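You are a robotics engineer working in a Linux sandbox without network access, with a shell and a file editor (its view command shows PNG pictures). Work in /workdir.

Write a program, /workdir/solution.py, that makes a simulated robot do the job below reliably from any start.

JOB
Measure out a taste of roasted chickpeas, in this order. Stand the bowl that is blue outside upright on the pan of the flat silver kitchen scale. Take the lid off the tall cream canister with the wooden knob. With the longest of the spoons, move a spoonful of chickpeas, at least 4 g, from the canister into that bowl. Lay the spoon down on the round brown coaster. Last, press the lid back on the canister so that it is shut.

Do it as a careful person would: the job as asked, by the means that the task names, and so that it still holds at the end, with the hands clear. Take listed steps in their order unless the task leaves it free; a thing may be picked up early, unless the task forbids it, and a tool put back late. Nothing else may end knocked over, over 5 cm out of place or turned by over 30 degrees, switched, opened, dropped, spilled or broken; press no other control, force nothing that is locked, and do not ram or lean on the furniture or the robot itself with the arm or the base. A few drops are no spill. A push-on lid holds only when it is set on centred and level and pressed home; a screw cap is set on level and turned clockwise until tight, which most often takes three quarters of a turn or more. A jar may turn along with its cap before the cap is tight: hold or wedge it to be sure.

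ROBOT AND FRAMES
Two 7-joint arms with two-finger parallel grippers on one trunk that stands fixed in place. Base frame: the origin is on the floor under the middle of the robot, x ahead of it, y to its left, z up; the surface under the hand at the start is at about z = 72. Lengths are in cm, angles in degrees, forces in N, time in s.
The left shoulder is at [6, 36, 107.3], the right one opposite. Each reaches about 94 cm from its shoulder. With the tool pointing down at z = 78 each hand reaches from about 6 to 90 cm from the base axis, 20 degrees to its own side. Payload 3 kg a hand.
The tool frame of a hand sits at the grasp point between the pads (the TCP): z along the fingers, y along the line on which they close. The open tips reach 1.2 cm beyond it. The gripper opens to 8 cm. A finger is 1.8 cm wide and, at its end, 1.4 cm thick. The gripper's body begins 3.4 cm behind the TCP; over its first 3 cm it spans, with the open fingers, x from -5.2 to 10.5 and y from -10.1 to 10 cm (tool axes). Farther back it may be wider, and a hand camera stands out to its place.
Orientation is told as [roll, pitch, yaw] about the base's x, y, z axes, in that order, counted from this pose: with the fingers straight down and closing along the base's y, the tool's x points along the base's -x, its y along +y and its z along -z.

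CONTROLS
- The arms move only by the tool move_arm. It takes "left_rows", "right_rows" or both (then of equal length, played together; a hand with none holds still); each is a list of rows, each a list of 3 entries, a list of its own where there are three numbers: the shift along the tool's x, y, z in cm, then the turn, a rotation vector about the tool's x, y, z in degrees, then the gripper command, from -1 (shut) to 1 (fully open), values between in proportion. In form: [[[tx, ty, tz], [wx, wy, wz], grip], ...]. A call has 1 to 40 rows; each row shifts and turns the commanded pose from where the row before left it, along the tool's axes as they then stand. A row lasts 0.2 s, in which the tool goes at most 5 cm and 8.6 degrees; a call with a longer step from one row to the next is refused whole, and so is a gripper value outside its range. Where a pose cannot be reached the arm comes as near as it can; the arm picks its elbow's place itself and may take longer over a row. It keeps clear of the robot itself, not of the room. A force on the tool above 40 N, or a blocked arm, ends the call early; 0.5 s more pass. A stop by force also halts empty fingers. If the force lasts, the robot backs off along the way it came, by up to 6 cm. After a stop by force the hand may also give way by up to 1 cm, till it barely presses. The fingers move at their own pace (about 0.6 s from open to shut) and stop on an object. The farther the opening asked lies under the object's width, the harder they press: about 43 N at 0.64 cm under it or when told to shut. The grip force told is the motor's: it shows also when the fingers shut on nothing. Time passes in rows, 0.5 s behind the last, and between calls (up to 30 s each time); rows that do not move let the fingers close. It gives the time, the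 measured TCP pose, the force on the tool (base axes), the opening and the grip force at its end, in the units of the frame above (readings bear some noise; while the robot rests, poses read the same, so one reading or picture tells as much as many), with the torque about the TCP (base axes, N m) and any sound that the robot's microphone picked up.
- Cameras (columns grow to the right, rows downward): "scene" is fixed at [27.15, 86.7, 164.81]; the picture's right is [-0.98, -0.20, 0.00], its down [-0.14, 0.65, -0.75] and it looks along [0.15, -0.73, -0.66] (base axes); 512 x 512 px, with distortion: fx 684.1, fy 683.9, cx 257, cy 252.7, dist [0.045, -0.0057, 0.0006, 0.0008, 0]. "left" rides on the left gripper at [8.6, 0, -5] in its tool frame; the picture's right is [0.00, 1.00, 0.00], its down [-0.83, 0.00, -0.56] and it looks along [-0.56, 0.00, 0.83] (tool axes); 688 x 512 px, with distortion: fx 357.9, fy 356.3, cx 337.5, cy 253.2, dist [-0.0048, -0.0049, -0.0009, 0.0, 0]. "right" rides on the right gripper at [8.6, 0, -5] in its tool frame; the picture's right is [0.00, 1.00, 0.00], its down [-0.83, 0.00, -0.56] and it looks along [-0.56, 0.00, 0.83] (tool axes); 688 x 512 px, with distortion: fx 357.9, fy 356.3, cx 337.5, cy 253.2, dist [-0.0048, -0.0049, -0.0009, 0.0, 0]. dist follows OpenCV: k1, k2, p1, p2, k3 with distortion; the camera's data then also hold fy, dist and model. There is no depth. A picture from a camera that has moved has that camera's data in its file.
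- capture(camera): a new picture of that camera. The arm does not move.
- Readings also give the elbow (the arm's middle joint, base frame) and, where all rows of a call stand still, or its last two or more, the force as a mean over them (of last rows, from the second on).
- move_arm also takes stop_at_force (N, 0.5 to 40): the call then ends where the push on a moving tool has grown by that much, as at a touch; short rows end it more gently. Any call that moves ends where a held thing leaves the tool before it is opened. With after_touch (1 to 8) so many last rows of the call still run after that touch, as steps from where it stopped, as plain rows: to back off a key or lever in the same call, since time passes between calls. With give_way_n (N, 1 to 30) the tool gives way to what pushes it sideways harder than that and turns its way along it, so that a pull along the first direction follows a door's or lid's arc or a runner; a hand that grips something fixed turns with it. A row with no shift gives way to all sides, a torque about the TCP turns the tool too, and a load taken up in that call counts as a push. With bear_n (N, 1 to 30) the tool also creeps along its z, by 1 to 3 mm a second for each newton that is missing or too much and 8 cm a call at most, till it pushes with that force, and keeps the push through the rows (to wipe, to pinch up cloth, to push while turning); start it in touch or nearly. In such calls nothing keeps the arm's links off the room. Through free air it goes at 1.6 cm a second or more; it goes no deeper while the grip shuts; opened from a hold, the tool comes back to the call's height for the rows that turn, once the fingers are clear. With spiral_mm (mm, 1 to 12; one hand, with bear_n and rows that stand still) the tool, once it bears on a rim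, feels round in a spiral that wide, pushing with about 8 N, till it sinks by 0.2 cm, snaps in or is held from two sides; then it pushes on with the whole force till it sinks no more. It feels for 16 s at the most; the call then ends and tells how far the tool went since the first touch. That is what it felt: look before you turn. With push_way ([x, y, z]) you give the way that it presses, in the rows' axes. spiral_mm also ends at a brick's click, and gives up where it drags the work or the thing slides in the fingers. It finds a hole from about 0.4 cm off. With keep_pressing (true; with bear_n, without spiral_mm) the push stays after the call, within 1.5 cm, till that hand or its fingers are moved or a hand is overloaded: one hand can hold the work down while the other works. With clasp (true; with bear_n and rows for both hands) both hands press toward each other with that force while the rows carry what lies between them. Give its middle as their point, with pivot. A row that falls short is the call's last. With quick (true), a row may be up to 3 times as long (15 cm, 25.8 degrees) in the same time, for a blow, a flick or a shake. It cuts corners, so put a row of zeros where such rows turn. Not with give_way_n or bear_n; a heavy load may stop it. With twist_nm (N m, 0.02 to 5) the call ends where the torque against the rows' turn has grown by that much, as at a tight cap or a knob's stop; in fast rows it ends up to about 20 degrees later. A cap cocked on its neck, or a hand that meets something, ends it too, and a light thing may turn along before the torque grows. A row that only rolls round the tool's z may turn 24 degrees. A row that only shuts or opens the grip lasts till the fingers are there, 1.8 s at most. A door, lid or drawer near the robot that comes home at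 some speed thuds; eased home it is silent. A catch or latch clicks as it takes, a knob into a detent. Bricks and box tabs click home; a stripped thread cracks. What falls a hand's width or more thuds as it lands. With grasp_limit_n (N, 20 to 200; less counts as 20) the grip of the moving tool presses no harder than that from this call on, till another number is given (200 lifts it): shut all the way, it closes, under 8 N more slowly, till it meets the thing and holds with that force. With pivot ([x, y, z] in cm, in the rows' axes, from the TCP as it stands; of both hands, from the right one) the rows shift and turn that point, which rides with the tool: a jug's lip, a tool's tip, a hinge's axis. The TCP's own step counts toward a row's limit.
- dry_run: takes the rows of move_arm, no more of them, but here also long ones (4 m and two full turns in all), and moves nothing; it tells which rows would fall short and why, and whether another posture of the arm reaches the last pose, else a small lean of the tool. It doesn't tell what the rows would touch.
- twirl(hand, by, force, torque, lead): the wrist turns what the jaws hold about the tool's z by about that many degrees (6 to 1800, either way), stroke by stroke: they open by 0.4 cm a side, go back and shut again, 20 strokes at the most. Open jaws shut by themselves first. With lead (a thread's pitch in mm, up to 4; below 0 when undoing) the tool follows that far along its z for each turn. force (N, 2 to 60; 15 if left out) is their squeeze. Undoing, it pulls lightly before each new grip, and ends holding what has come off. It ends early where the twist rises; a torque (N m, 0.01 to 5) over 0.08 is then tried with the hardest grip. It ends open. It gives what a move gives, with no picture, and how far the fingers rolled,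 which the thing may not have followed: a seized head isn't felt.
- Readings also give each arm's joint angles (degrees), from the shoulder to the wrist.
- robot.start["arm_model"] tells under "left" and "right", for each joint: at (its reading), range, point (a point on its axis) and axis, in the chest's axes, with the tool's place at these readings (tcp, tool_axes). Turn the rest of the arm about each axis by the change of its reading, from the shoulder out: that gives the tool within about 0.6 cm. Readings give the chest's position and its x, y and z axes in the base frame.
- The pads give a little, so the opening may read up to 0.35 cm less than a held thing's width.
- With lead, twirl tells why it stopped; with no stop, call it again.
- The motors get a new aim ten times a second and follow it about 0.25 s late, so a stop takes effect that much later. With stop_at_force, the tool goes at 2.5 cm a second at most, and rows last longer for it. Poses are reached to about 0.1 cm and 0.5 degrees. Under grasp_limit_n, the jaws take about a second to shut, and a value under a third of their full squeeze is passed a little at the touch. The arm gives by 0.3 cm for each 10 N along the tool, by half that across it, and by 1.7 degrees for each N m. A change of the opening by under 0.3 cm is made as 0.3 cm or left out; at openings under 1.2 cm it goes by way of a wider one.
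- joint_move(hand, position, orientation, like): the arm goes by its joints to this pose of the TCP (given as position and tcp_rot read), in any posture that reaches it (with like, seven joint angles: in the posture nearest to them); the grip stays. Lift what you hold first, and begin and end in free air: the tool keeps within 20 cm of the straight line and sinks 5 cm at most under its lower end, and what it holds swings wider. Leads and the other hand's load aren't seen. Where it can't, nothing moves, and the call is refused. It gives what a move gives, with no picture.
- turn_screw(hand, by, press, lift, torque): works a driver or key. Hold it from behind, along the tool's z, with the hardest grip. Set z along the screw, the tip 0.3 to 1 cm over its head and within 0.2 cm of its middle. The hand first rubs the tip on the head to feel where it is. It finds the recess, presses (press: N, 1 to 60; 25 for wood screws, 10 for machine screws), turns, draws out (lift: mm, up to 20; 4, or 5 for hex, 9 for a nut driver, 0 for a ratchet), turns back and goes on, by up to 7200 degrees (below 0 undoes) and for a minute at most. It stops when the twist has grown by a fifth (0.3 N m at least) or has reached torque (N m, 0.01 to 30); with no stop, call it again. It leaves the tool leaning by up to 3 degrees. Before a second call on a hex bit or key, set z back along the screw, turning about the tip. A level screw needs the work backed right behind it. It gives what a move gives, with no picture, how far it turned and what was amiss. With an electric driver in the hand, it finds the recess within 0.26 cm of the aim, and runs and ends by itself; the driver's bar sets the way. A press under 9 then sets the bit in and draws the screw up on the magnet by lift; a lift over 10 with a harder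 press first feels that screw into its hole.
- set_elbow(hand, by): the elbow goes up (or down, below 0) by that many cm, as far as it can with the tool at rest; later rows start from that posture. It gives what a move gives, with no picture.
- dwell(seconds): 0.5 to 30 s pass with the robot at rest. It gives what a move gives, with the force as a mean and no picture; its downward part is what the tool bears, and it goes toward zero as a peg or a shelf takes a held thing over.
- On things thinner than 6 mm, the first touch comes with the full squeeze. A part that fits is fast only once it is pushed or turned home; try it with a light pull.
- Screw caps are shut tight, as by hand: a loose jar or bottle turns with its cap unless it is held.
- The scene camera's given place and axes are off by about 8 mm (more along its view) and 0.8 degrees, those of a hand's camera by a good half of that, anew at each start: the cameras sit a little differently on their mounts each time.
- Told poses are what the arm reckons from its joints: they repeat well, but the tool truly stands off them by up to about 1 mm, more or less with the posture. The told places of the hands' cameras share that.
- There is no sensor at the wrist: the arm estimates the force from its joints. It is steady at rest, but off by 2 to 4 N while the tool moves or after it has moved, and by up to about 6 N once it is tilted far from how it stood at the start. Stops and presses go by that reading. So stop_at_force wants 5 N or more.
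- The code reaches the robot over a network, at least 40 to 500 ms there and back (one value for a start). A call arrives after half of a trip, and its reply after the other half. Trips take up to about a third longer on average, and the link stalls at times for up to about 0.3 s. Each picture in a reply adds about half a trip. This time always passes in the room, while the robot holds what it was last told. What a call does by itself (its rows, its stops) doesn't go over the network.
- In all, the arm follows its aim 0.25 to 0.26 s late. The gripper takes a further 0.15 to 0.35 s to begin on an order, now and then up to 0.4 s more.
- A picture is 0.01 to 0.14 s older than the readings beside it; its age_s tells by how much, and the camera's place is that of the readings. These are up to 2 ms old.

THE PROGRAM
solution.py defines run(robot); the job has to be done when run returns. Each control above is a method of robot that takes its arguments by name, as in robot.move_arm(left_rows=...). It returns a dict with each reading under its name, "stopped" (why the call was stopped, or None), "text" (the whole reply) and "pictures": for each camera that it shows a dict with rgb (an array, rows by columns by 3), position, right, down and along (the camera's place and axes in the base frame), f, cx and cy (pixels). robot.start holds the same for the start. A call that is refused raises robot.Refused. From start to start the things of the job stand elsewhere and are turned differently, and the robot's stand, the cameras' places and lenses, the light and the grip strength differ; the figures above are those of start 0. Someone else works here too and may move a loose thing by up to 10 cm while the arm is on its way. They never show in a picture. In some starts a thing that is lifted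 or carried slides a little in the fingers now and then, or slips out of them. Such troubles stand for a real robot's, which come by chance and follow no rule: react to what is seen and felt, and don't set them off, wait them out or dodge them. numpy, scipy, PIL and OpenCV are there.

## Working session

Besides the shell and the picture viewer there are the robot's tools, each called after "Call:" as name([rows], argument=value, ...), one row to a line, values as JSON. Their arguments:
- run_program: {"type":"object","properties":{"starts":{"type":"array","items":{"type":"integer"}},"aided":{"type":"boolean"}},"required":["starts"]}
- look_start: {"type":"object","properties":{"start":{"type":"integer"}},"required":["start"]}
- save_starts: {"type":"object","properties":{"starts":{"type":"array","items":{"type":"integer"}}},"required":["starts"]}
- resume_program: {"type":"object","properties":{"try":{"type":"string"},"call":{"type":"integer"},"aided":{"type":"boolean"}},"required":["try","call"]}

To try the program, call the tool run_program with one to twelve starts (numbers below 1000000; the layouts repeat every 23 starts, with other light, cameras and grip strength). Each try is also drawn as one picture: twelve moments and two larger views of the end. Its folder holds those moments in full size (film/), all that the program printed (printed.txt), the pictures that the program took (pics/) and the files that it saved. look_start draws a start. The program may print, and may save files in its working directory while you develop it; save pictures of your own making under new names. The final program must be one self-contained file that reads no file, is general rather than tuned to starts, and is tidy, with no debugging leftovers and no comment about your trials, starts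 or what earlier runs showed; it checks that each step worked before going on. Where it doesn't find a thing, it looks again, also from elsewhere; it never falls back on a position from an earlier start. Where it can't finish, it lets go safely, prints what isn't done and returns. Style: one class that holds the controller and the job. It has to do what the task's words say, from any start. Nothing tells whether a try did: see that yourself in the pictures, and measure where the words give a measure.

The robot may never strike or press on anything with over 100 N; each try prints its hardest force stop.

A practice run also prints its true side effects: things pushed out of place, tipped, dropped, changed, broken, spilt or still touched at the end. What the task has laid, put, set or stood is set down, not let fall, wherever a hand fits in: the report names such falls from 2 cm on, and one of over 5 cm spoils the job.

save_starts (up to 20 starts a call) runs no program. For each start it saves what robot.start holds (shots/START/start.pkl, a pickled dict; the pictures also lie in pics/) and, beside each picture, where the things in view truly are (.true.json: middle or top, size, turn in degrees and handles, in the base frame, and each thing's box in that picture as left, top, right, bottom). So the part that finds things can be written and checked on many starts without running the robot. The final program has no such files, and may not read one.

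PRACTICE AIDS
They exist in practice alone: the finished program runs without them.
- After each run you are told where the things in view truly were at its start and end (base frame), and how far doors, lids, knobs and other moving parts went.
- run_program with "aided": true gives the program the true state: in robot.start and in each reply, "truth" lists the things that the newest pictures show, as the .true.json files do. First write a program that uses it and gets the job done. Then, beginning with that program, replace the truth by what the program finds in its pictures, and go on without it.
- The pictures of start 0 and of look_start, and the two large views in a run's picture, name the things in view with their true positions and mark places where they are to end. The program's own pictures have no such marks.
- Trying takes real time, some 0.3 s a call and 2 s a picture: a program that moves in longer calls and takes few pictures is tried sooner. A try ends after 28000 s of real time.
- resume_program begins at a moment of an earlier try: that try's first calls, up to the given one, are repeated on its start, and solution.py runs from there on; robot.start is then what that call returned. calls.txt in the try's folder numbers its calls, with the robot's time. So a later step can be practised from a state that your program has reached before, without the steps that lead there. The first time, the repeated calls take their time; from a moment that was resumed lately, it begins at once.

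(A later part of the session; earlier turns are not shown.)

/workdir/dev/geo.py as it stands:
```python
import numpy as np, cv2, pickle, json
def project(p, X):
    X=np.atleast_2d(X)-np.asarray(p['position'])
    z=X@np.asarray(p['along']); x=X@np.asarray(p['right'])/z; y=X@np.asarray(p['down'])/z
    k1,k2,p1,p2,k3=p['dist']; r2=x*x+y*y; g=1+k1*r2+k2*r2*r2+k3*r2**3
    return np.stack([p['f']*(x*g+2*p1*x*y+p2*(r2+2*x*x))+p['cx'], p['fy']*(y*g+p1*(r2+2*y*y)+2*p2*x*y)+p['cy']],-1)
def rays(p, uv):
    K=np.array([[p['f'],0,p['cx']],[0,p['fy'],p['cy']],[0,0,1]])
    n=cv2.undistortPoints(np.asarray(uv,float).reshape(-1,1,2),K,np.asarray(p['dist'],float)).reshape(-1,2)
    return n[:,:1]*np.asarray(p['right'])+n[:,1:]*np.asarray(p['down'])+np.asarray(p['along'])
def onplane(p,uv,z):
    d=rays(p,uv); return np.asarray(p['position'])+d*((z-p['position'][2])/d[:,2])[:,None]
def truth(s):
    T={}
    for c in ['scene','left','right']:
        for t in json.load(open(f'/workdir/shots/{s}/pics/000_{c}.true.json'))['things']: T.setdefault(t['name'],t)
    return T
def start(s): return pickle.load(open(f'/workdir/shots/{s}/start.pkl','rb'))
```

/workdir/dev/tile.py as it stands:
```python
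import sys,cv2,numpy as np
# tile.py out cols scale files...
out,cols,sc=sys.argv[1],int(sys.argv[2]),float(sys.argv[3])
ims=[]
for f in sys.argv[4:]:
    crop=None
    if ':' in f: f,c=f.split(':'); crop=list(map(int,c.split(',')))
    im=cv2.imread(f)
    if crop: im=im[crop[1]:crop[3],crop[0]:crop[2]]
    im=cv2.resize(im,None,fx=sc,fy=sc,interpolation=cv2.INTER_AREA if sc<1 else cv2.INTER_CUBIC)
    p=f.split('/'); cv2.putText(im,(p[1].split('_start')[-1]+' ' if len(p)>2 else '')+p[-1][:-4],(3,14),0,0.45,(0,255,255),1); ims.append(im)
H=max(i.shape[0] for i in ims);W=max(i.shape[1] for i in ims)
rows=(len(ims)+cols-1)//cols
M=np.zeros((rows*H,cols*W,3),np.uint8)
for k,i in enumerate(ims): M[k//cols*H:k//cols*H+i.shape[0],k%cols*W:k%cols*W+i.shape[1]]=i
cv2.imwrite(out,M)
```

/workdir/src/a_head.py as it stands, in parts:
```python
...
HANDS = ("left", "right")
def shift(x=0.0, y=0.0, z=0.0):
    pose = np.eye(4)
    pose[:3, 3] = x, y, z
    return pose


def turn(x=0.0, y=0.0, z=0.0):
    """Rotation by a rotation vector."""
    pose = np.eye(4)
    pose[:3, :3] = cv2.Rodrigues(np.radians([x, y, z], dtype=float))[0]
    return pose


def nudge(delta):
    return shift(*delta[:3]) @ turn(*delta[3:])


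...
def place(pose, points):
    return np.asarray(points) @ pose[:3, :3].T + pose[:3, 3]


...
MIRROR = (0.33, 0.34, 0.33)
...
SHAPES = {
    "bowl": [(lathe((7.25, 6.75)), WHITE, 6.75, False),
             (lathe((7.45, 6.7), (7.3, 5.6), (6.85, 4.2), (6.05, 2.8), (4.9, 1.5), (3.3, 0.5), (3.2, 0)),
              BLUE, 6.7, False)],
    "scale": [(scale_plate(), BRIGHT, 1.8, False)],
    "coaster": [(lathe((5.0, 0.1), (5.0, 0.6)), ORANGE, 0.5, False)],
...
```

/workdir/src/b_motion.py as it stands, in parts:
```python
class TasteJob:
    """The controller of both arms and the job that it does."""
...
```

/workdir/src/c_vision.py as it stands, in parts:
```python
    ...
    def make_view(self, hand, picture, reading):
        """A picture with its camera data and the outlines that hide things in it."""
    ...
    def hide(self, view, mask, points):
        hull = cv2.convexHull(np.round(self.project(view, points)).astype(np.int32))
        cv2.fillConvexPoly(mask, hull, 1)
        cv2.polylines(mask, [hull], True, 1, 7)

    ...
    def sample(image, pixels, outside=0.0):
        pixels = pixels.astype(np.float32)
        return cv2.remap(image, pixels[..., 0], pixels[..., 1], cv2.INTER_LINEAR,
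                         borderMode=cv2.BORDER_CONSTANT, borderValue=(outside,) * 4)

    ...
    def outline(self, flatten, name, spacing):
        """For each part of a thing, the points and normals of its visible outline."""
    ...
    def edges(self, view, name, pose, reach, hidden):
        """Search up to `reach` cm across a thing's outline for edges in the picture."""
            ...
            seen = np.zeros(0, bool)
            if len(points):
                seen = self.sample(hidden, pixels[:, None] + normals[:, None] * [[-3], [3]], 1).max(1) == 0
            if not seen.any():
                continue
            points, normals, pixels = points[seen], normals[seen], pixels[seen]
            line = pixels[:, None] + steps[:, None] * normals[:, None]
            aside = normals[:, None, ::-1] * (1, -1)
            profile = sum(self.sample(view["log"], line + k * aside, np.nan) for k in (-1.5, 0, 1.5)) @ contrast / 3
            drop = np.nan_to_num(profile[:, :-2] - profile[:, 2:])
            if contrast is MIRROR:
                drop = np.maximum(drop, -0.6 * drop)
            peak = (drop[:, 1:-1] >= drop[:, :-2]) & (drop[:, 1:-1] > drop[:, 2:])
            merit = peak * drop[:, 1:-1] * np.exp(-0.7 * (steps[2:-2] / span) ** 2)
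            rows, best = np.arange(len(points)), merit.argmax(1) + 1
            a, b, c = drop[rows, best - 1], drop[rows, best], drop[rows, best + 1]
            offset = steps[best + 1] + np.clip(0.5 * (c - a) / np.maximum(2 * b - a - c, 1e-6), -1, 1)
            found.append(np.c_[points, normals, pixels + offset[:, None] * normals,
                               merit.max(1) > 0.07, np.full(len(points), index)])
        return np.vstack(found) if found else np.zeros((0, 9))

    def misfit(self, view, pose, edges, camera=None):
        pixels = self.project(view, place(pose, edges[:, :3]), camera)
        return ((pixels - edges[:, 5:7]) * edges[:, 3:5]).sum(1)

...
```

Call:
run_program(starts=[0,4,6,8,11,14,18,19], aided=true)

```text
start 0: the program ran to its end; ended at 14 s after 12 calls; force stops 0; side effects: none; picture: runs/008_start0/film.png
truly, at the start (base frame, cm): rinsing bowl middle [40.9, 17.2, 75.4], turned 161.0 degrees; kitchen scale pan top [50.8, -26.0, 73.8], turned -90.0 degrees; chickpea canister middle [67.4, -2.2, 78.7], turned 103.0 degrees; spoon middle [41.5, -3.7, 72.9], turned 42.0 degrees; coaster middle [67.8, 11.9, 72.3], turned 109.0 degrees; lid middle [67.4, -2.2, 86.3], turned 103.0 degrees; mug middle [71.4, 33.2, 84.4], turned -114.0 degrees; mug middle [78.3, 32.5, 84.4], turned -128.0 degrees; kitchen scale middle [49.0, -26.0, 72.9], turned -90.0 degrees; saucer middle [67.5, -35.5, 72.9], turned -90.0 degrees; paper napkin middle [72.5, 44.9, 81.2], its own corners [[65.7, 51.6, 83.7], [65.4, 38.0, 83.4], [80.4, 38.1, 80.8], [80.4, 51.7, 80.8]], 100% lying open; paper napkin middle [72.5, 44.9, 81.0], its own corners [[65.7, 51.7, 83.5], [65.4, 38.1, 83.2], [80.4, 38.2, 80.7], [80.4, 51.8, 80.7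]], 98% lying open; teaspoon middle [78.0, -36.0, 72.7], turned 93.0 degrees; paper napkin middle [72.5, 44.9, 80.9], its own corners [[65.6, 51.6, 83.3], [65.4, 38.1, 83.1], [80.4, 38.1, 80.6], [80.4, 51.7, 80.6]], 100% lying open; paper napkin middle [72.5, 44.9, 80.8], its own corners [[65.6, 51.7, 83.2], [65.4, 38.1, 82.9], [80.4, 38.2, 80.5], [80.4, 51.8, 80.5]], 97% lying open; tea cup middle [87.2, 33.1, 83.6], turned -97.0 degrees
truly, at the end (base frame, cm): rinsing bowl middle [40.9, 17.2, 75.4], turned 161.0 degrees; kitchen scale pan top [50.8, -26.0, 73.8], turned -90.0 degrees; chickpea canister middle [67.4, -2.2, 78.7], turned 103.0 degrees; spoon middle [41.5, -3.7, 72.9], turned 42.0 degrees; coaster middle [67.8, 11.9, 72.3], turned 109.0 degrees
truly, parts that move: kitchen scale tare button slides from 0 (shut) to 2 (open) mm: -0 at the start, -0 to -0 on the way, -0 at the end
0 True 2.0 None [] 
1 True 4.7 None [] 
2 True 8.8 None [] [5, -2, 10, 117, -8, 68, -72]
3 True 12.9 None [] [-23, -48, -7, 148, -5, 79, -26]
['stopped', 'text', 'taken', 'truth', 'pictures'] 5

start 4: the program ran to its end; ended at 12 s after 12 calls; force stops 0; side effects: none; picture: runs/008_start4/film.png
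truly, at the start (base frame, cm): rinsing bowl middle [51.8, 9.2, 75.4], turned -4.0 degrees; kitchen scale pan top [55.8, -26.0, 73.8], turned -90.0 degrees; chickpea canister middle [78.2, -12.6, 78.7], turned 170.0 degrees; spoon middle [50.6, -9.4, 72.9], turned 22.0 degrees; coaster middle [86.9, 9.1, 72.3], turned 16.0 degrees; kitchen scale middle [54.0, -26.0, 72.9], turned -90.0 degrees; kitchen scale tare button middle [45.4, -31.5, 73.9], slid to -0.0 (shut 0.0, open 0.2); mug middle [76.4, 33.2, 84.4], turned -114.0 degrees; mug middle [83.3, 32.5, 84.4], turned -128.0 degrees; lid middle [78.2, -12.6, 86.3], turned 170.0 degrees; saucer middle [72.5, -35.5, 72.9], turned -90.0 degrees; paper napkin middle [77.5, 44.9, 81.2], its own corners [[70.7, 51.6, 83.7], [70.4, 38.1, 83.4], [85.4, 38.1, 80.8], [85.4, 51.7, 80.8]], 100% lying open; tea cup middle [92.2, 33.1, 83.6], turned -97.0 degrees; paper napkin middle [77.5, 45.0, 81.0], its own corners [[70.7, 51.7, 83.5], [70.4, 38.1, 83.2], [85.4, 38.2, 80.7], [85.4, 51.8, 80.7]], 98% lying open; paper napkin middle [77.5, 44.9, 80.9], its own corners [[70.6, 51.6, 83.3], [70.4, 38.1, 83.1], [85.4, 38.1, 80.6], [85.4, 51.7, 80.6]], 100% lying open; paper napkin middle [77.5, 45.0, 80.8], its own corners [[70.6, 51.7, 83.2], [70.4, 38.1, 82.9], [85.4, 38.2, 80.5], [85.4, 51.8, 80.5]], 97% lying open
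truly, at the end (base frame, cm): rinsing bowl middle [51.8, 9.2, 75.4], turned -4.0 degrees; kitchen scale pan top [55.8, -26.0, 73.8], turned -90.0 degrees; chickpea canister middle [78.2, -12.6, 78.7], turned 170.0 degrees; spoon middle [50.6, -9.4, 72.9], turned 22.0 degrees; coaster middle [86.9, 9.1, 72.3], turned 16.0 degrees
truly, parts that move: kitchen scale tare button slides from 0 (shut) to 2 (open) mm: -0 at the start, -0 to -0 on the way, -0 at the end
0 True 1.8 None [] 
1 True 4.5 None [] 
2 True 7.9 None [] [10, -2, 6, 117, -8, 68, -71]
3 True 11.4 None [] [-20, -48, -9, 148, -7, 80, -24]
['stopped', 'text', 'taken', 'truth', 'pictures'] 5

start 6: the program ran to its end; ended at 13 s after 12 calls; force stops 0; side effects: none; picture: runs/008_start6/film.png
truly, at the start (base frame, cm): rinsing bowl middle [53.6, 16.9, 75.4], turned -80.0 degrees; kitchen scale pan top [55.8, -21.0, 73.8], turned -90.0 degrees; chickpea canister middle [68.6, -2.5, 78.7], turned 26.0 degrees; spoon middle [48.1, -0.9, 72.9], turned 35.0 degrees; coaster middle [88.6, 14.6, 72.3], turned 166.0 degrees; mug middle [76.4, 38.2, 84.4], turned -114.0 degrees; mug middle [83.3, 37.5, 84.4], turned -128.0 degrees; lid middle [68.6, -2.5, 86.3], turned 26.0 degrees; kitchen scale middle [54.0, -21.0, 72.9], turned -90.0 degrees; kitchen scale tare button middle [45.4, -26.5, 73.9], slid to -0.0 (shut 0.0, open 0.2); paper napkin middle [77.5, 49.9, 81.2], its own corners [[70.7, 56.6, 83.7], [70.4, 43.0, 83.4], [85.4, 43.1, 80.8], [85.4, 56.7, 80.8]], 100% lying open; paper napkin middle [77.5, 49.9, 81.0], its own corners [[70.7, 56.7, 83.5], [70.4, 43.1, 83.2], [85.4, 43.2, 80.7], [85.4, 56.8, 80.7]], 98% lying open; paper napkin middle [77.5, 49.9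, 80.9], its own corners [[70.6, 56.6, 83.3], [70.4, 43.1, 83.1], [85.4, 43.1, 80.6], [85.4, 56.7, 80.6]], 100% lying open; paper napkin middle [77.5, 49.9, 80.8], its own corners [[70.6, 56.7, 83.2], [70.4, 43.1, 82.9], [85.4, 43.2, 80.5], [85.4, 56.8, 80.5]], 97% lying open; tea cup middle [92.2, 38.1, 83.6], turned -97.0 degrees; serving tray middle [90.0, 45.0, 82.0], turned -90.0 degrees
truly, at the end (base frame, cm): rinsing bowl middle [53.6, 16.9, 75.4], turned -80.0 degrees; kitchen scale pan top [55.8, -21.0, 73.8], turned -90.0 degrees; chickpea canister middle [68.6, -2.5, 78.7], turned 26.0 degrees; spoon middle [48.1, -0.9, 72.9], turned 35.0 degrees; coaster middle [88.6, 14.6, 72.3], turned 166.0 degrees
truly, parts that move: kitchen scale tare button slides from 0 (shut) to 2 (open) mm: -0 at the start, -0 to -0 on the way, -0 at the end
0 True 2.0 None [] 
1 True 4.6 None [] 
2 True 8.6 None [] [4, -3, 12, 117, -8, 68, -72]
3 True 12.6 None [] [-25, -48, -5, 148, -4, 80, -28]
['stopped', 'text', 'taken', 'truth', 'pictures'] 5

start 8: the program ran to its end; ended at 14 s after 12 calls; force stops 0; side effects: none; picture: runs/008_start8/film.png
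truly, at the start (base frame, cm): rinsing bowl middle [36.6, 26.4, 75.4], turned -49.0 degrees; kitchen scale pan top [45.8, -16.0, 73.8], turned -90.0 degrees; chickpea canister middle [59.3, 19.3, 78.7], turned 173.0 degrees; spoon middle [53.5, 5.6, 72.9], turned 30.0 degrees; coaster middle [79.3, 22.1, 72.3], turned 180.0 degrees; lid middle [59.3, 19.3, 86.3], turned 173.0 degrees; mug middle [66.4, 43.2, 84.4], turned -114.0 degrees; mug middle [73.3, 42.5, 84.4], turned -128.0 degrees; paper napkin middle [67.5, 54.9, 81.2], its own corners [[60.7, 61.6, 83.7], [60.4, 48.1, 83.4], [75.4, 48.1, 80.8], [75.4, 61.7, 80.8]], 100% lying open; paper napkin middle [67.5, 55.0, 81.0], its own corners [[60.7, 61.7, 83.5], [60.4, 48.1, 83.2], [75.4, 48.2, 80.7], [75.4, 61.8, 80.7]], 98% lying open; paper napkin middle [67.5, 54.9, 80.9], its own corners [[60.6, 61.6, 83.3], [60.4, 48.1, 83.1], [75.4, 48.1, 80.6], [75.4, 61.7, 80.6]], 100% lying open; saucer middle [62.5, -25.5, 72.9], turned -90.0 degrees; kitchen scale middle [44.0, -16.0, 72.9], turned -90.0 degrees; teaspoon middle [73.0, -26.0, 72.7], turned 93.0 degrees; teaspoon middle [77.0, -26.0, 72.7], turned 86.0 degrees; tea cup middle [82.2, 43.1, 83.6], turned -97.0 degrees
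truly, at the end (base frame, cm): rinsing bowl middle [36.6, 26.4, 75.4], turned -49.0 degrees; kitchen scale pan top [45.8, -16.0, 73.8], turned -90.0 degrees; chickpea canister middle [59.3, 19.3, 78.7], turned 173.0 degrees; spoon middle [53.5, 5.6, 72.9], turned 30.0 degrees; coaster middle [79.3, 22.1, 72.3], turned 180.0 degrees
truly, parts that move: kitchen scale tare button slides from 0 (shut) to 2 (open) mm: -0 at the start, -0 to -0 on the way, -0 at the end
0 True 2.3 None [] 
1 True 5.0 None [] 
2 True 9.2 None [] [3, -2, 12, 117, -8, 68, -71]
3 True 13.4 None [] [-25, -48, -5, 148, -4, 79, -28]
['stopped', 'text', 'taken', 'truth', 'pictures'] 5

start 11: the program ran to its end; ended at 11 s after 12 calls; force stops 0; side effects: none; picture: runs/008_start11/film.png
truly, at the start (base frame, cm): rinsing bowl middle [38.4, 25.9, 75.4], turned -87.0 degrees; kitchen scale pan top [45.8, -16.0, 73.8], turned -90.0 degrees; chickpea canister middle [67.7, 10.1, 78.7], turned -160.0 degrees; spoon middle [36.9, 11.2, 72.9], turned -10.0 degrees; coaster middle [84.8, 9.6, 72.3], turned -64.0 degrees; kitchen scale middle [44.0, -16.0, 72.9], turned -90.0 degrees; lid middle [67.7, 10.1, 86.3], turned -160.0 degrees; saucer middle [62.5, -25.5, 72.9], turned -90.0 degrees; kitchen scale tare button middle [35.4, -21.5, 73.9], slid to -0.0 (shut 0.0, open 0.2); mug middle [66.4, 43.2, 84.4], turned -114.0 degrees; teaspoon middle [73.0, -26.0, 72.7], turned 93.0 degrees; mug middle [73.3, 42.5, 84.4], turned -128.0 degrees; teaspoon middle [77.0, -26.0, 72.7], turned 86.0 degrees; saucer middle [62.5, -42.0, 72.9], turned -90.0 degrees; paper napkin middle [67.5, 54.9, 81.2], its own corners [[60.7, 61.6, 83.7], [60.4, 48.0, 83.4], [75.4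, 48.1, 80.8], [75.4, 61.7, 80.8]], 100% lying open; paper napkin middle [67.5, 54.9, 81.0], its own corners [[60.7, 61.7, 83.5], [60.4, 48.1, 83.2], [75.4, 48.2, 80.7], [75.4, 61.8, 80.7]], 98% lying open
truly, at the end (base frame, cm): rinsing bowl middle [38.4, 25.9, 75.4], turned -87.0 degrees; kitchen scale pan top [45.8, -16.0, 73.8], turned -90.0 degrees; chickpea canister middle [67.7, 10.1, 78.7], turned -160.0 degrees; spoon middle [36.9, 11.2, 72.9], turned -10.0 degrees; coaster middle [84.8, 9.6, 72.3], turned -64.0 degrees
truly, parts that move: kitchen scale tare button slides from 0 (shut) to 2 (open) mm: -0 at the start, -0 to -0 on the way, -0 at the end
0 True 1.6 None [] 
1 True 3.6 None [] 
2 True 7.0 None [] [2, -3, 13, 117, -8, 67, -72]
3 True 11.2 None [] [-26, -47, -4, 148, -3, 79, -28]
['stopped', 'text', 'taken', 'truth', 'pictures'] 5

start 14: the program ran to its end; ended at 13 s after 12 calls; force stops 0; side effects: none; picture: runs/008_start14/film.png
truly, at the start (base frame, cm): rinsing bowl middle [38.1, 16.4, 75.4], turned -168.0 degrees; kitchen scale pan top [40.8, -21.0, 73.8], turned -90.0 degrees; chickpea canister middle [58.0, -12.5, 78.7], turned 171.0 degrees; spoon middle [35.0, -3.9, 72.9], turned 165.0 degrees; coaster middle [78.3, 6.1, 72.3], turned 158.0 degrees; mug middle [68.3, 37.5, 84.4], turned -128.0 degrees; mug middle [61.4, 38.2, 84.4], turned -114.0 degrees; tea cup middle [77.2, 38.1, 83.6], turned -97.0 degrees; lid middle [58.0, -12.5, 86.3], turned 171.0 degrees; tea cup middle [84.7, 37.3, 83.6], turned -92.0 degrees; serving tray middle [75.0, 45.0, 82.0], turned -90.0 degrees; paper napkin middle [62.5, 49.9, 81.2], its own corners [[55.7, 56.6, 83.7], [55.4, 43.1, 83.4], [70.4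, 43.1, 80.8], [70.4, 56.7, 80.8]], 100% lying open; paper napkin middle [62.5, 49.9, 81.0], its own corners [[55.7, 56.7, 83.5], [55.4, 43.1, 83.2], [70.4, 43.2, 80.7], [70.4, 56.8, 80.7]], 98% lying open; paper napkin middle [62.5, 49.9, 80.9], its own corners [[55.6, 56.6, 83.3], [55.4, 43.1, 83.1], [70.4, 43.1, 80.6], [70.4, 56.7, 80.6]], 100% lying open; paper napkin middle [62.5, 49.9, 80.8], its own corners [[55.6, 56.7, 83.2], [55.4, 43.1, 82.9], [70.4, 43.2, 80.5], [70.4, 56.8, 80.5]], 97% lying open; low stool middle [77.2, 45.5, 76.0], turned -97.0 degrees
truly, at the end (base frame, cm): rinsing bowl middle [38.1, 16.4, 75.4], turned -168.0 degrees; kitchen scale pan top [40.8, -21.0, 73.8], turned -90.0 degrees; chickpea canister middle [58.0, -12.5, 78.7], turned 171.0 degrees; spoon middle [35.0, -3.9, 72.9], turned 165.0 degrees; coaster middle [78.3, 6.1, 72.3], turned 158.0 degrees; mug middle [61.4, 38.2, 84.4], turned -114.0 degrees
truly, parts that move: kitchen scale tare button slides from 0 (shut) to 2 (open) mm: -0 at the start, -0 to -0 on the way, -0 at the end
0 True 2.2 None [] 
1 True 4.6 None [] 
2 True 8.5 None [] [5, -2, 10, 117, -8, 68, -71]
3 True 12.2 None [] [-23, -48, -7, 148, -5, 80, -26]
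['stopped', 'text', 'taken', 'truth', 'pictures'] 5

start 18: the program ran to its end; ended at 11 s after 12 calls; force stops 0; side effects: none; picture: runs/008_start18/film.png
truly, at the start (base frame, cm): rinsing bowl middle [39.2, 11.1, 75.4], turned -63.0 degrees; kitchen scale pan top [50.8, -26.0, 73.8], turned -90.0 degrees; chickpea canister middle [62.8, -1.3, 78.7], turned -179.0 degrees; spoon middle [42.4, -5.8, 72.9], turned -158.0 degrees; coaster middle [77.9, -6.4, 72.3], turned 165.0 degrees; lid middle [62.8, -1.3, 86.3], turned -179.0 degrees; kitchen scale middle [49.0, -26.0, 72.9], turned -90.0 degrees; mug middle [71.4, 33.2, 84.4], turned -114.0 degrees; kitchen scale tare button middle [40.4, -31.5, 73.9], slid to -0.0 (shut 0.0, open 0.2); mug middle [78.3, 32.5, 84.4], turned -128.0 degrees; saucer middle [67.5, -35.5, 72.9], turned -90.0 degrees; paper napkin middle [72.5, 44.9, 81.2], its own corners [[65.7, 51.6, 83.7], [65.4, 38.0, 83.4], [80.4, 38.1, 80.8], [80.4, 51.7, 80.8]], 100% lying open; paper napkin middle [72.5, 44.9, 81.0], its own corners [[65.7, 51.7, 83.5], [65.4, 38.1, 83.2], [80.4, 38.2, 80.7], [80.4, 51.8, 80.7]], 98% lying open; paper napkin middle [72.5, 44.9, 80.9], its own corners [[65.6, 51.6, 83.3], [65.4, 38.1, 83.1], [80.4, 38.1, 80.6], [80.4, 51.7, 80.6]], 100% lying open
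truly, at the end (base frame, cm): rinsing bowl middle [39.2, 11.1, 75.4], turned -63.0 degrees; kitchen scale pan top [50.8, -26.0, 73.8], turned -90.0 degrees; chickpea canister middle [62.8, -1.3, 78.7], turned -179.0 degrees; spoon middle [42.4, -5.8, 72.9], turned -158.0 degrees; coaster middle [77.9, -6.4, 72.3], turned 165.0 degrees
truly, parts that move: kitchen scale tare button slides from 0 (shut) to 2 (open) mm: -0 at the start, -0 to -0 on the way, -0 at the end
0 True 1.4 None [] 
1 True 3.4 None [] 
2 True 6.9 None [] [11, -2, 4, 117, -8, 68, -72]
3 True 10.3 None [] [-18, -48, -10, 148, -7, 80, -24]
['stopped', 'text', 'taken', 'truth', 'pictures'] 5

start 19: the program ran to its end; ended at 14 s after 12 calls; force stops 0; side effects: none; picture: runs/008_start19/film.png
truly, at the start (base frame, cm): rinsing bowl middle [49.1, 17.9, 75.4], turned -178.0 degrees; kitchen scale pan top [50.8, -21.0, 73.8], turned -90.0 degrees; chickpea canister middle [73.4, 13.4, 78.7], turned 176.0 degrees; spoon middle [50.6, -1.8, 72.9], turned 28.0 degrees; coaster middle [78.6, -0.4, 72.3], turned -3.0 degrees; kitchen scale middle [49.0, -21.0, 72.9], turned -90.0 degrees; kitchen scale tare button middle [40.4, -26.5, 73.9], slid to -0.0 (shut 0.0, open 0.2); lid middle [73.4, 13.4, 86.3], turned 176.0 degrees; saucer middle [67.5, -30.5, 72.9], turned -90.0 degrees; mug middle [71.4, 38.2, 84.4], turned -114.0 degrees; teaspoon middle [78.0, -31.0, 72.7], turned 93.0 degrees; mug middle [78.3, 37.5, 84.4], turned -128.0 degrees; saucer middle [67.5, -47.0, 72.9], turned -90.0 degrees; teaspoon middle [82.0, -31.0, 72.7], turned 86.0 degrees; paper napkin middle [72.5, 49.9, 81.2], its own corners [[65.7, 56.6, 83.7], [65.4, 43.1, 83.4], [80.4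, 43.1, 80.8], [80.4, 56.7, 80.8]], 100% lying open; paper napkin middle [72.5, 50.0, 81.0], its own corners [[65.7, 56.7, 83.5], [65.4, 43.1, 83.2], [80.4, 43.2, 80.7], [80.4, 56.8, 80.7]], 98% lying open
truly, at the end (base frame, cm): rinsing bowl middle [49.1, 17.9, 75.4], turned -178.0 degrees; kitchen scale pan top [50.8, -21.0, 73.8], turned -90.0 degrees; chickpea canister middle [73.4, 13.4, 78.7], turned 176.0 degrees; spoon middle [50.6, -1.8, 72.9], turned 28.0 degrees; coaster middle [78.6, -0.4, 72.3], turned -3.0 degrees
truly, parts that move: kitchen scale tare button slides from 0 (shut) to 2 (open) mm: -0 at the start, -0 to -0 on the way, -0 at the end
0 True 1.7 None [] 
1 True 4.5 None [] 
2 True 8.7 None [] [5, -3, 10, 117, -8, 68, -72]
3 True 12.9 None [] [-23, -48, -7, 148, -5, 79, -26]
['stopped', 'text', 'taken', 'truth', 'pictures'] 5
```

```bash
cd /workdir; python3 dev/tile.py dev/m0.png 3 0.65 runs/008_start8/v3l.png runs/008_start8/v3r.png runs/008_start8/v4l.png runs/008_start14/v3l.png runs/008_start14/v3r.png runs/008_start14/v4r.png runs/008_start4/v3l.png runs/008_start4/v1r.png runs/008_start4/v2l.png; cat runs/008_start8/calls.txt | cut -c1-100
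```

```text
1 2.3 s move_arm
2 2.5 s capture
3 2.9 s capture
4 5.0 s move_arm
5 5.3 s capture
6 5.7 s capture
7 9.2 s move_arm
8 9.5 s capture
9 9.9 s capture
10 13.4 s move_arm
11 13.7 s capture
12 14.1 s capture
```

View /workdir/dev/m0.png

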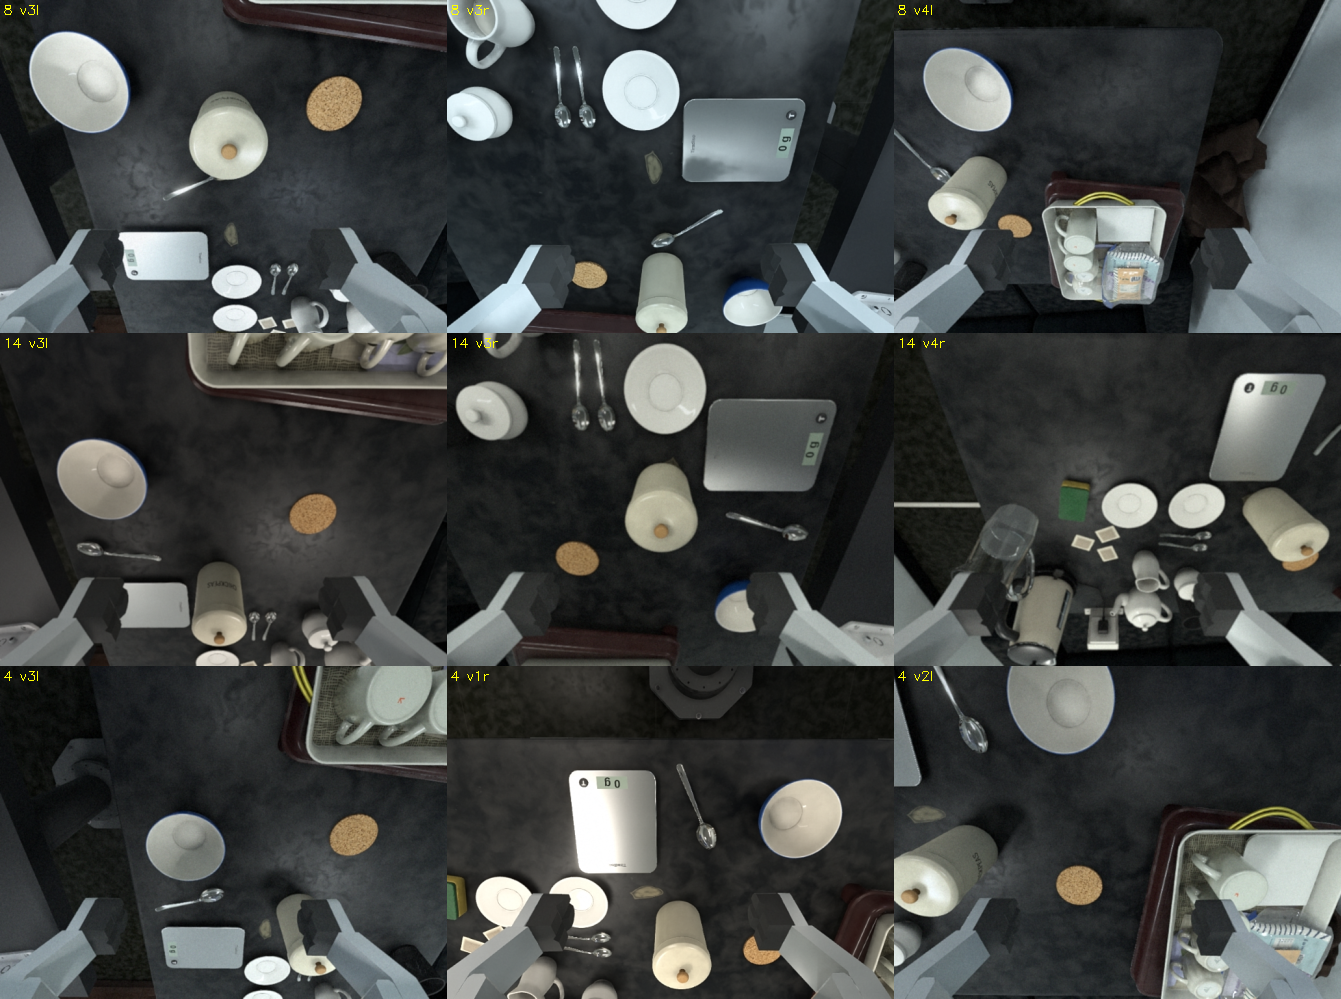

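```bash
cd /workdir; cat > dev/vt.py <<'E'
import sys,time,pickle,json,glob,os
exec(''.join(open(f).read() for f in sorted(glob.glob('/workdir/src/*.py'))))
from geo import truth,start
class Fake:
    def __init__(s,n): s.start=start(n%23)
def V(n=0): return TasteJob(Fake(n))
NAMES={'bowl':'rinsing bowl','scale':'kitchen scale pan','coaster':'coaster','canister':'chickpea canister','lid':'lid','spoon':'spoon'}
def tpose(T,name):
    t=T[NAMES[name]]
    if name=='scale': return shift(t['top'][0]-1.8,t['top'][1],72)
    return shift(t['centre'][0],t['centre'][1],72 if name in('canister','bowl') and t['centre'][2]-t['size'][2]/2<72.1 else t['centre'][2]-t['size'][2]/2)@turn(z=t['yaw'] if name=='spoon' else 0)
def load(v,f):
    d=pickle.load(open(f,'rb')); p=d['pic']
    h=min(HANDS,key=lambda h:np.linalg.norm(np.array(d['read'][h+'_position'])-p['position']))
    return v.make_view(h,p,d['read']),{t['name']:t for t in (d['truth'] or [])}
def draw(v,view,items,k=1):
    im=cv2.resize(view['picture']['rgb'][...,::-1],None,fx=k,fy=k,interpolation=cv2.INTER_CUBIC)
    for c in cv2.findContours(view['hidden'],cv2.RETR_LIST,cv2.CHAIN_APPROX_SIMPLE)[0]: cv2.polylines(im,[c*k],True,(255,0,255),1)
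    for name,pose in items:
        for pts,_ in v.outline(lambda p:v.project(view,place(pose,p)),name,4.0):
            for u in v.project(view,place(pose,pts)): cv2.circle(im,tuple(np.round((u+0.5)*k-0.5).astype(int)),0 if k<3 else 1,(0,255,0),-1)
    return im
def crop(v,view,name,pose,size=300):
    u=v.project(view,place(pose,np.vstack([p[0] for p in SHAPES[name]]))); c=(u.min(0)+u.max(0))/2; w=(u.max(0)-u.min(0)).max()*1.12
    k=size/w; M=np.array([[k,0,size/2-k*c[0]],[0,k,size/2-k*c[1]]])
    im=cv2.warpAffine(view['picture']['rgb'][...,::-1].copy(),M,(size,size),flags=cv2.INTER_CUBIC)
    for pts,_ in v.outline(lambda p:v.project(view,place(pose,p)),name,8/k):
        for p in v.project(view,place(pose,pts)): cv2.circle(im,tuple(np.round(M@[*p,1]).astype(int)),0,(0,255,0),-1)
    return im
def mosaic(ims,cols,out):
    ims=ims+[ims[0]*0]*(-len(ims)%cols)
    cv2.imwrite(out,np.vstack([np.hstack(ims[i:i+cols]) for i in range(0,len(ims),cols)]))
E
cat > dev/t2.py <<'E'
from vt import *
from collections import defaultdict
res=defaultdict(list); M={}
for s in [0,4,6,8,11,14,18,19]:
  v=V(s); T=truth(s)
  for h in HANDS:
    views=[load(v,f'../runs/008_start{s}/v{k}{h[0]}.pkl')[0] for k in (1,2,3,4)]
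    x=np.zeros(6)
    for reach in (1.0,0.5,0.3):
      obs=[]
      for view in views:
        view['camera']=view['told']@nudge(x)
        for n in NAMES:
            hid=view['hidden'].copy()
            if n=='canister': v.hide(view,hid,place(tpose(T,'lid'),SHAPES['lid'][0][0]))
            e=v.edges(view,n,tpose(T,n),reach,hid); e=e[e[:,7]>0]
            if n=='canister': e=e[e[:,8]==0]
            if len(e): obs.append((view,n,tpose(T,n),e))
      f=lambda x:np.concatenate([v.misfit(w,p,e,w['told']@nudge(x)) for w,n,p,e in obs]+[x/0.3])
      x=optimize.least_squares(f,x,loss='cauchy',f_scale=reach*2).x
    M[s,h]=x; print(s,h,x.round(2),np.median(np.abs(f(x))).round(2))
    for w,n,p,e in obs:
        r=-v.misfit(w,p,e,w['told']@nudge(x))*np.linalg.norm(place(p,e[:,:3])-w['told'][:3,3],axis=1)/357
        for a,b in zip(e,r): res[n,int(a[8]),round(a[2]*2)/2 if n!='spoon' else round(a[0]/2)*2].append(b)
for k in sorted(res):
    if len(res[k])>40: print(k,len(res[k]),np.percentile(res[k],[25,50,75]).round(2))
pickle.dump(M,open('mounts.pkl','wb'))
E
cd dev; python3 t2.py
```

```text
0 left [-0.15 -0.13  0.67 -0.73  0.13  0.47] 0.61
0 right [-0.35  0.59 -0.3   0.2  -0.02  0.14] 0.66
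4 left [ 0.13 -0.28 -0.56 -0.49  0.01 -0.47] 0.68
4 right [ 0.39  0.71 -0.38  0.28  0.15  0.06] 0.63
6 left [ 0.19  0.07 -0.1  -0.27  0.14 -0.46] 0.68
6 right [ 0.15 -0.32 -0.38 -0.1  -0.08 -0.1 ] 0.77
8 left [ 0.37  0.21  0.44 -0.38 -0.3   0.51] 0.7
8 right [ 0.07 -0.11  0.    0.32  0.12  0.24] 0.48
11 left [ 0.29  0.18  0.73  0.04 -0.02 -0.09] 0.85
11 right [-0.07  0.4   0.19 -0.04  0.04  0.12] 0.51
14 left [-0.6  -0.09  0.52 -0.25  0.62  0.28] 0.67
14 right [ 0.43  0.16  0.26  0.33  0.55 -0.15] 0.67
18 left [ 0.    0.12 -0.92  0.1  -0.68 -0.02] 0.68
18 right [ 0.18  0.27 -0.11 -0.35 -0.15 -0.34] 0.65
19 left [ 0.11 -0.44  0.24 -0.1   0.6   0.05] 0.66
19 right [ 0.93  0.55 -0.02 -0.05 -0.26  0.41] 0.93
('bowl', 0, 6.5) 60 [0.09 0.21 0.26]
('bowl', 0, 7.0) 2603 [0.09 0.18 0.26]
('bowl', 1, 1.5) 49 [-0.1  -0.04  0.04]
('bowl', 1, 3.0) 211 [-0.05  0.01  0.11]
('bowl', 1, 4.0) 371 [-0.03  0.07  0.19]
('bowl', 1, 5.5) 262 [0.06 0.15 0.21]
('bowl', 1, 6.5) 972 [0.11 0.18 0.25]
('canister', 0, 0.0) 110 [0.03 0.14 0.2 ]
('canister', 0, 0.5) 1237 [0.   0.08 0.16]
('canister', 0, 1.0) 71 [-0.    0.05  0.11]
('canister', 0, 1.5) 61 [-0.01  0.07  0.13]
('canister', 0, 2.0) 65 [0.   0.07 0.12]
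('canister', 0, 2.5) 62 [0.02 0.07 0.15]
('canister', 0, 3.0) 70 [0.01 0.07 0.11]
('canister', 0, 3.5) 59 [0.   0.04 0.11]
('canister', 0, 4.0) 51 [0.02 0.07 0.15]
('canister', 0, 4.5) 58 [0.01 0.05 0.14]
('canister', 0, 5.0) 59 [0.02 0.08 0.14]
('canister', 0, 5.5) 50 [0.   0.05 0.1 ]
('canister', 0, 6.0) 53 [0.02 0.06 0.13]
('canister', 0, 6.5) 42 [-0.01  0.04  0.11]
('canister', 0, 7.0) 44 [0.03 0.06 0.12]
('coaster', 0, 0.0) 907 [0.08 0.15 0.23]
('coaster', 0, 0.5) 996 [0.05 0.17 0.26]
('lid', 0, 0.0) 506 [-0.11 -0.03  0.06]
('lid', 0, 0.5) 63 [-0.06 -0.02  0.02]
('lid', 0, 1.0) 56 [-0.09 -0.05  0.01]
('lid', 0, 1.5) 1666 [-0.02  0.02  0.1 ]
('lid', 1, 3.5) 367 [-0.07 -0.    0.06]
('lid', 1, 4.0) 365 [-0.09 -0.03  0.01]
('lid', 1, 4.5) 106 [-0.09 -0.01  0.04]
('scale', 0, 1.5) 1899 [-0.02  0.04  0.09]
('scale', 0, 2.0) 3346 [-0.07 -0.01  0.04]
('spoon', 0, 4) 362 [-0.14 -0.04  0.05]
('spoon', 0, 6) 335 [-0.06  0.02  0.11]
('spoon', 0, 8) 359 [-0.02  0.05  0.13]
('spoon', 0, 10) 156 [-0.11 -0.    0.07]
('spoon', 1, -10) 136 [-0.03  0.05  0.13]
('spoon', 1, -8) 365 [-0.    0.12  0.17]
('spoon', 1, -6) 274 [-0.02  0.07  0.15]
('spoon', 2, -6) 288 [0.   0.09 0.15]
('spoon', 2, -4) 309 [0.03 0.1  0.16]
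('spoon', 2, -2) 318 [-0.    0.07  0.14]
('spoon', 2, 0) 221 [0.   0.07 0.14]
('spoon', 3, -2) 108 [-0.01  0.07  0.11]
('spoon', 3, 0) 365 [-0.1   0.    0.07]
('spoon', 3, 2) 370 [-0.14 -0.02  0.08]
('spoon', 3, 4) 80 [0.01 0.08 0.14]
```

```bash
cd /workdir; python3 - <<'E'
p='src/c_vision.py'
s=open(p).read()
a=s.index('            profile = sum(self.sample(view["log"]'); b=s.index('            found.append(np.c_[points')
s=s[:a]+'''            colours = sum(self.sample(view["log"], line + k * aside, np.nan) for k in (-1.5, 0, 1.5)) / 3
            drop, sharp = (np.nan_to_num((c[:, :-2] - c[:, 2:]) @ contrast) for c in (colours, np.exp(colours)))
            if contrast is MIRROR:
                drop, sharp = np.maximum(drop, -0.6 * drop), np.maximum(sharp, -0.6 * sharp)
            inner = steps[2:-2]
            peak = (drop[:, 1:-1] >= drop[:, :-2]) & (drop[:, 1:-1] > drop[:, 2:])
            merit = peak * drop[:, 1:-1] * np.exp(-0.7 * (inner / span) ** 2)
            near = np.abs(inner - inner[merit.argmax(1), None]) <= 2
            rows, best = np.arange(len(points)), (near * sharp[:, 1:-1]).argmax(1)
            a, b, c = (sharp[rows, best + k] for k in range(3))
            offset = inner[best] + np.clip(0.5 * (c - a) / np.maximum(2 * b - a - c, 1e-6), -1, 1)
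'''+s[b:]
open(p,'w').write(s)
E
cd dev; python3 t2.py | awk '{printf "%s ; ", $0} NR%2==0{print ""}'; cat > t3.py <<'E'
from vt import *
M=pickle.load(open('mounts.pkl','rb')); ims=[]
for s,f,n in [(8,'v3l','bowl'),(4,'v1r','bowl'),(8,'v3r','bowl'),(8,'v3l','coaster'),(8,'v3l','lid'),(4,'v2l','lid'),(8,'v3r','lid'),(4,'v1r','spoon'),(4,'v1r','scale'),(14,'v3r','spoon'),(4,'v2l','canister'),(4,'v2l','coaster')]:
    v=V(s); v.mount_error={h:nudge(M[s,h]) for h in HANDS}
    ims.append(crop(v,load(v,f'../runs/008_start{s}/{f}.pkl')[0],n,tpose(truth(s),n),340))
mosaic(ims,4,'m0.png')
E
python3 t3.py
```

```text
0 left [-0.1  -0.13  0.56 -0.72  0.18  0.52] 0.54 ; 0 right [-0.31  0.64 -0.33  0.27 -0.07  0.16] 0.53 ; 
4 left [ 0.24 -0.37 -0.53 -0.56 -0.06 -0.48] 0.51 ; 4 right [ 0.7   0.46 -0.37  0.02 -0.24 -0.05] 0.7 ; 
6 left [ 0.18  0.03 -0.14 -0.29  0.2  -0.47] 0.6 ; 6 right [ 0.11 -0.44 -0.4  -0.2  -0.07 -0.07] 0.66 ; 
8 left [ 0.26  0.3   0.27 -0.27 -0.1   0.48] 0.56 ; 8 right [ 0.16  0.03  0.    0.47 -0.    0.18] 0.52 ; 
11 left [ 0.37  0.06  0.73 -0.05 -0.08 -0.12] 0.69 ; 11 right [-0.05  0.46  0.15  0.04 -0.01  0.11] 0.47 ; 
14 left [-0.32 -0.3   0.58 -0.42  0.39  0.13] 0.6 ; 14 right [ 0.43  0.21  0.18  0.35  0.54 -0.23] 0.48 ; 
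18 left [-0.2   0.09 -1.1   0.12 -0.52 -0.14] 0.56 ; 18 right [ 0.25  0.4  -0.17 -0.18 -0.22 -0.37] 0.5 ; 
19 left [ 0.07 -0.42  0.21 -0.09  0.72  0.14] 0.59 ; 19 right [ 1.3   0.21  0.16 -0.56 -0.37  0.55] 0.85 ; 
('bowl', 0, 6.5) 74 [0.04 0.1  0.17] ; ('bowl', 0, 7.0) 2748 [0.06 0.12 0.18] ; 
('bowl', 1, 1.5) 54 [-0.25 -0.17 -0.13] ; ('bowl', 1, 3.0) 216 [-0.15 -0.07 -0.01] ; 
('bowl', 1, 4.0) 380 [-0.07 -0.02  0.05] ; ('bowl', 1, 5.5) 263 [0.02 0.08 0.13] ; 
('bowl', 1, 6.5) 1049 [0.08 0.15 0.19] ; ('canister', 0, 0.0) 118 [0.01 0.13 0.23] ; 
('canister', 0, 0.5) 1252 [-0.01  0.04  0.11] ; ('canister', 0, 1.0) 70 [-0.02  0.01  0.05] ; 
('canister', 0, 1.5) 62 [-0.02  0.01  0.07] ; ('canister', 0, 2.0) 67 [-0.01  0.01  0.06] ; 
('canister', 0, 2.5) 65 [-0.01  0.01  0.09] ; ('canister', 0, 3.0) 65 [-0.01  0.02  0.06] ; 
('canister', 0, 3.5) 60 [-0.01  0.02  0.07] ; ('canister', 0, 4.0) 51 [-0.    0.02  0.08] ; 
('canister', 0, 4.5) 63 [-0.01  0.02  0.08] ; ('canister', 0, 5.0) 56 [-0.01  0.02  0.07] ; 
('canister', 0, 5.5) 50 [-0.01  0.01  0.05] ; ('canister', 0, 6.0) 53 [-0.01  0.01  0.06] ; 
('canister', 0, 6.5) 43 [-0.02  0.02  0.05] ; ('canister', 0, 7.0) 43 [-0.01  0.02  0.07] ; 
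('coaster', 0, 0.0) 912 [-0.16 -0.08 -0.02] ; ('coaster', 0, 0.5) 1028 [-0.14 -0.06 -0.01] ; 
('lid', 0, 0.0) 501 [-0.14 -0.06  0.01] ; ('lid', 0, 0.5) 63 [-0.12 -0.06 -0.02] ; 
('lid', 0, 1.0) 59 [-0.15 -0.09 -0.05] ; ('lid', 0, 1.5) 1671 [-0.05 -0.01  0.05] ; 
('lid', 1, 3.5) 366 [-0.11 -0.03  0.02] ; ('lid', 1, 4.0) 367 [-0.09 -0.03  0.02] ; 
('lid', 1, 4.5) 104 [-0.04  0.    0.06] ; ('scale', 0, 1.5) 1901 [-0.1  -0.03  0.02] ; 
('scale', 0, 2.0) 3389 [-0.13 -0.06 -0.  ] ; ('spoon', 0, 4) 359 [-0.21 -0.08 -0.  ] ; 
('spoon', 0, 6) 340 [-0.13 -0.03  0.07] ; ('spoon', 0, 8) 360 [-0.11  0.    0.08] ; 
('spoon', 0, 10) 158 [-0.19 -0.07  0.03] ; ('spoon', 1, -10) 138 [-0.06  0.    0.1 ] ; 
('spoon', 1, -8) 371 [-0.04  0.08  0.14] ; ('spoon', 1, -6) 277 [-0.08  0.02  0.1 ] ; 
('spoon', 2, -6) 293 [-0.05  0.03  0.12] ; ('spoon', 2, -4) 311 [-0.03  0.02  0.12] ; 
('spoon', 2, -2) 319 [-0.06  0.01  0.09] ; ('spoon', 2, 0) 219 [-0.04  0.03  0.1 ] ; 
('spoon', 3, -2) 111 [-0.09  0.    0.06] ; ('spoon', 3, 0) 367 [-0.14 -0.03  0.03] ; 
('spoon', 3, 2) 377 [-0.17 -0.06  0.03] ; ('spoon', 3, 4) 82 [-0.04  0.04  0.1 ] ; 
```

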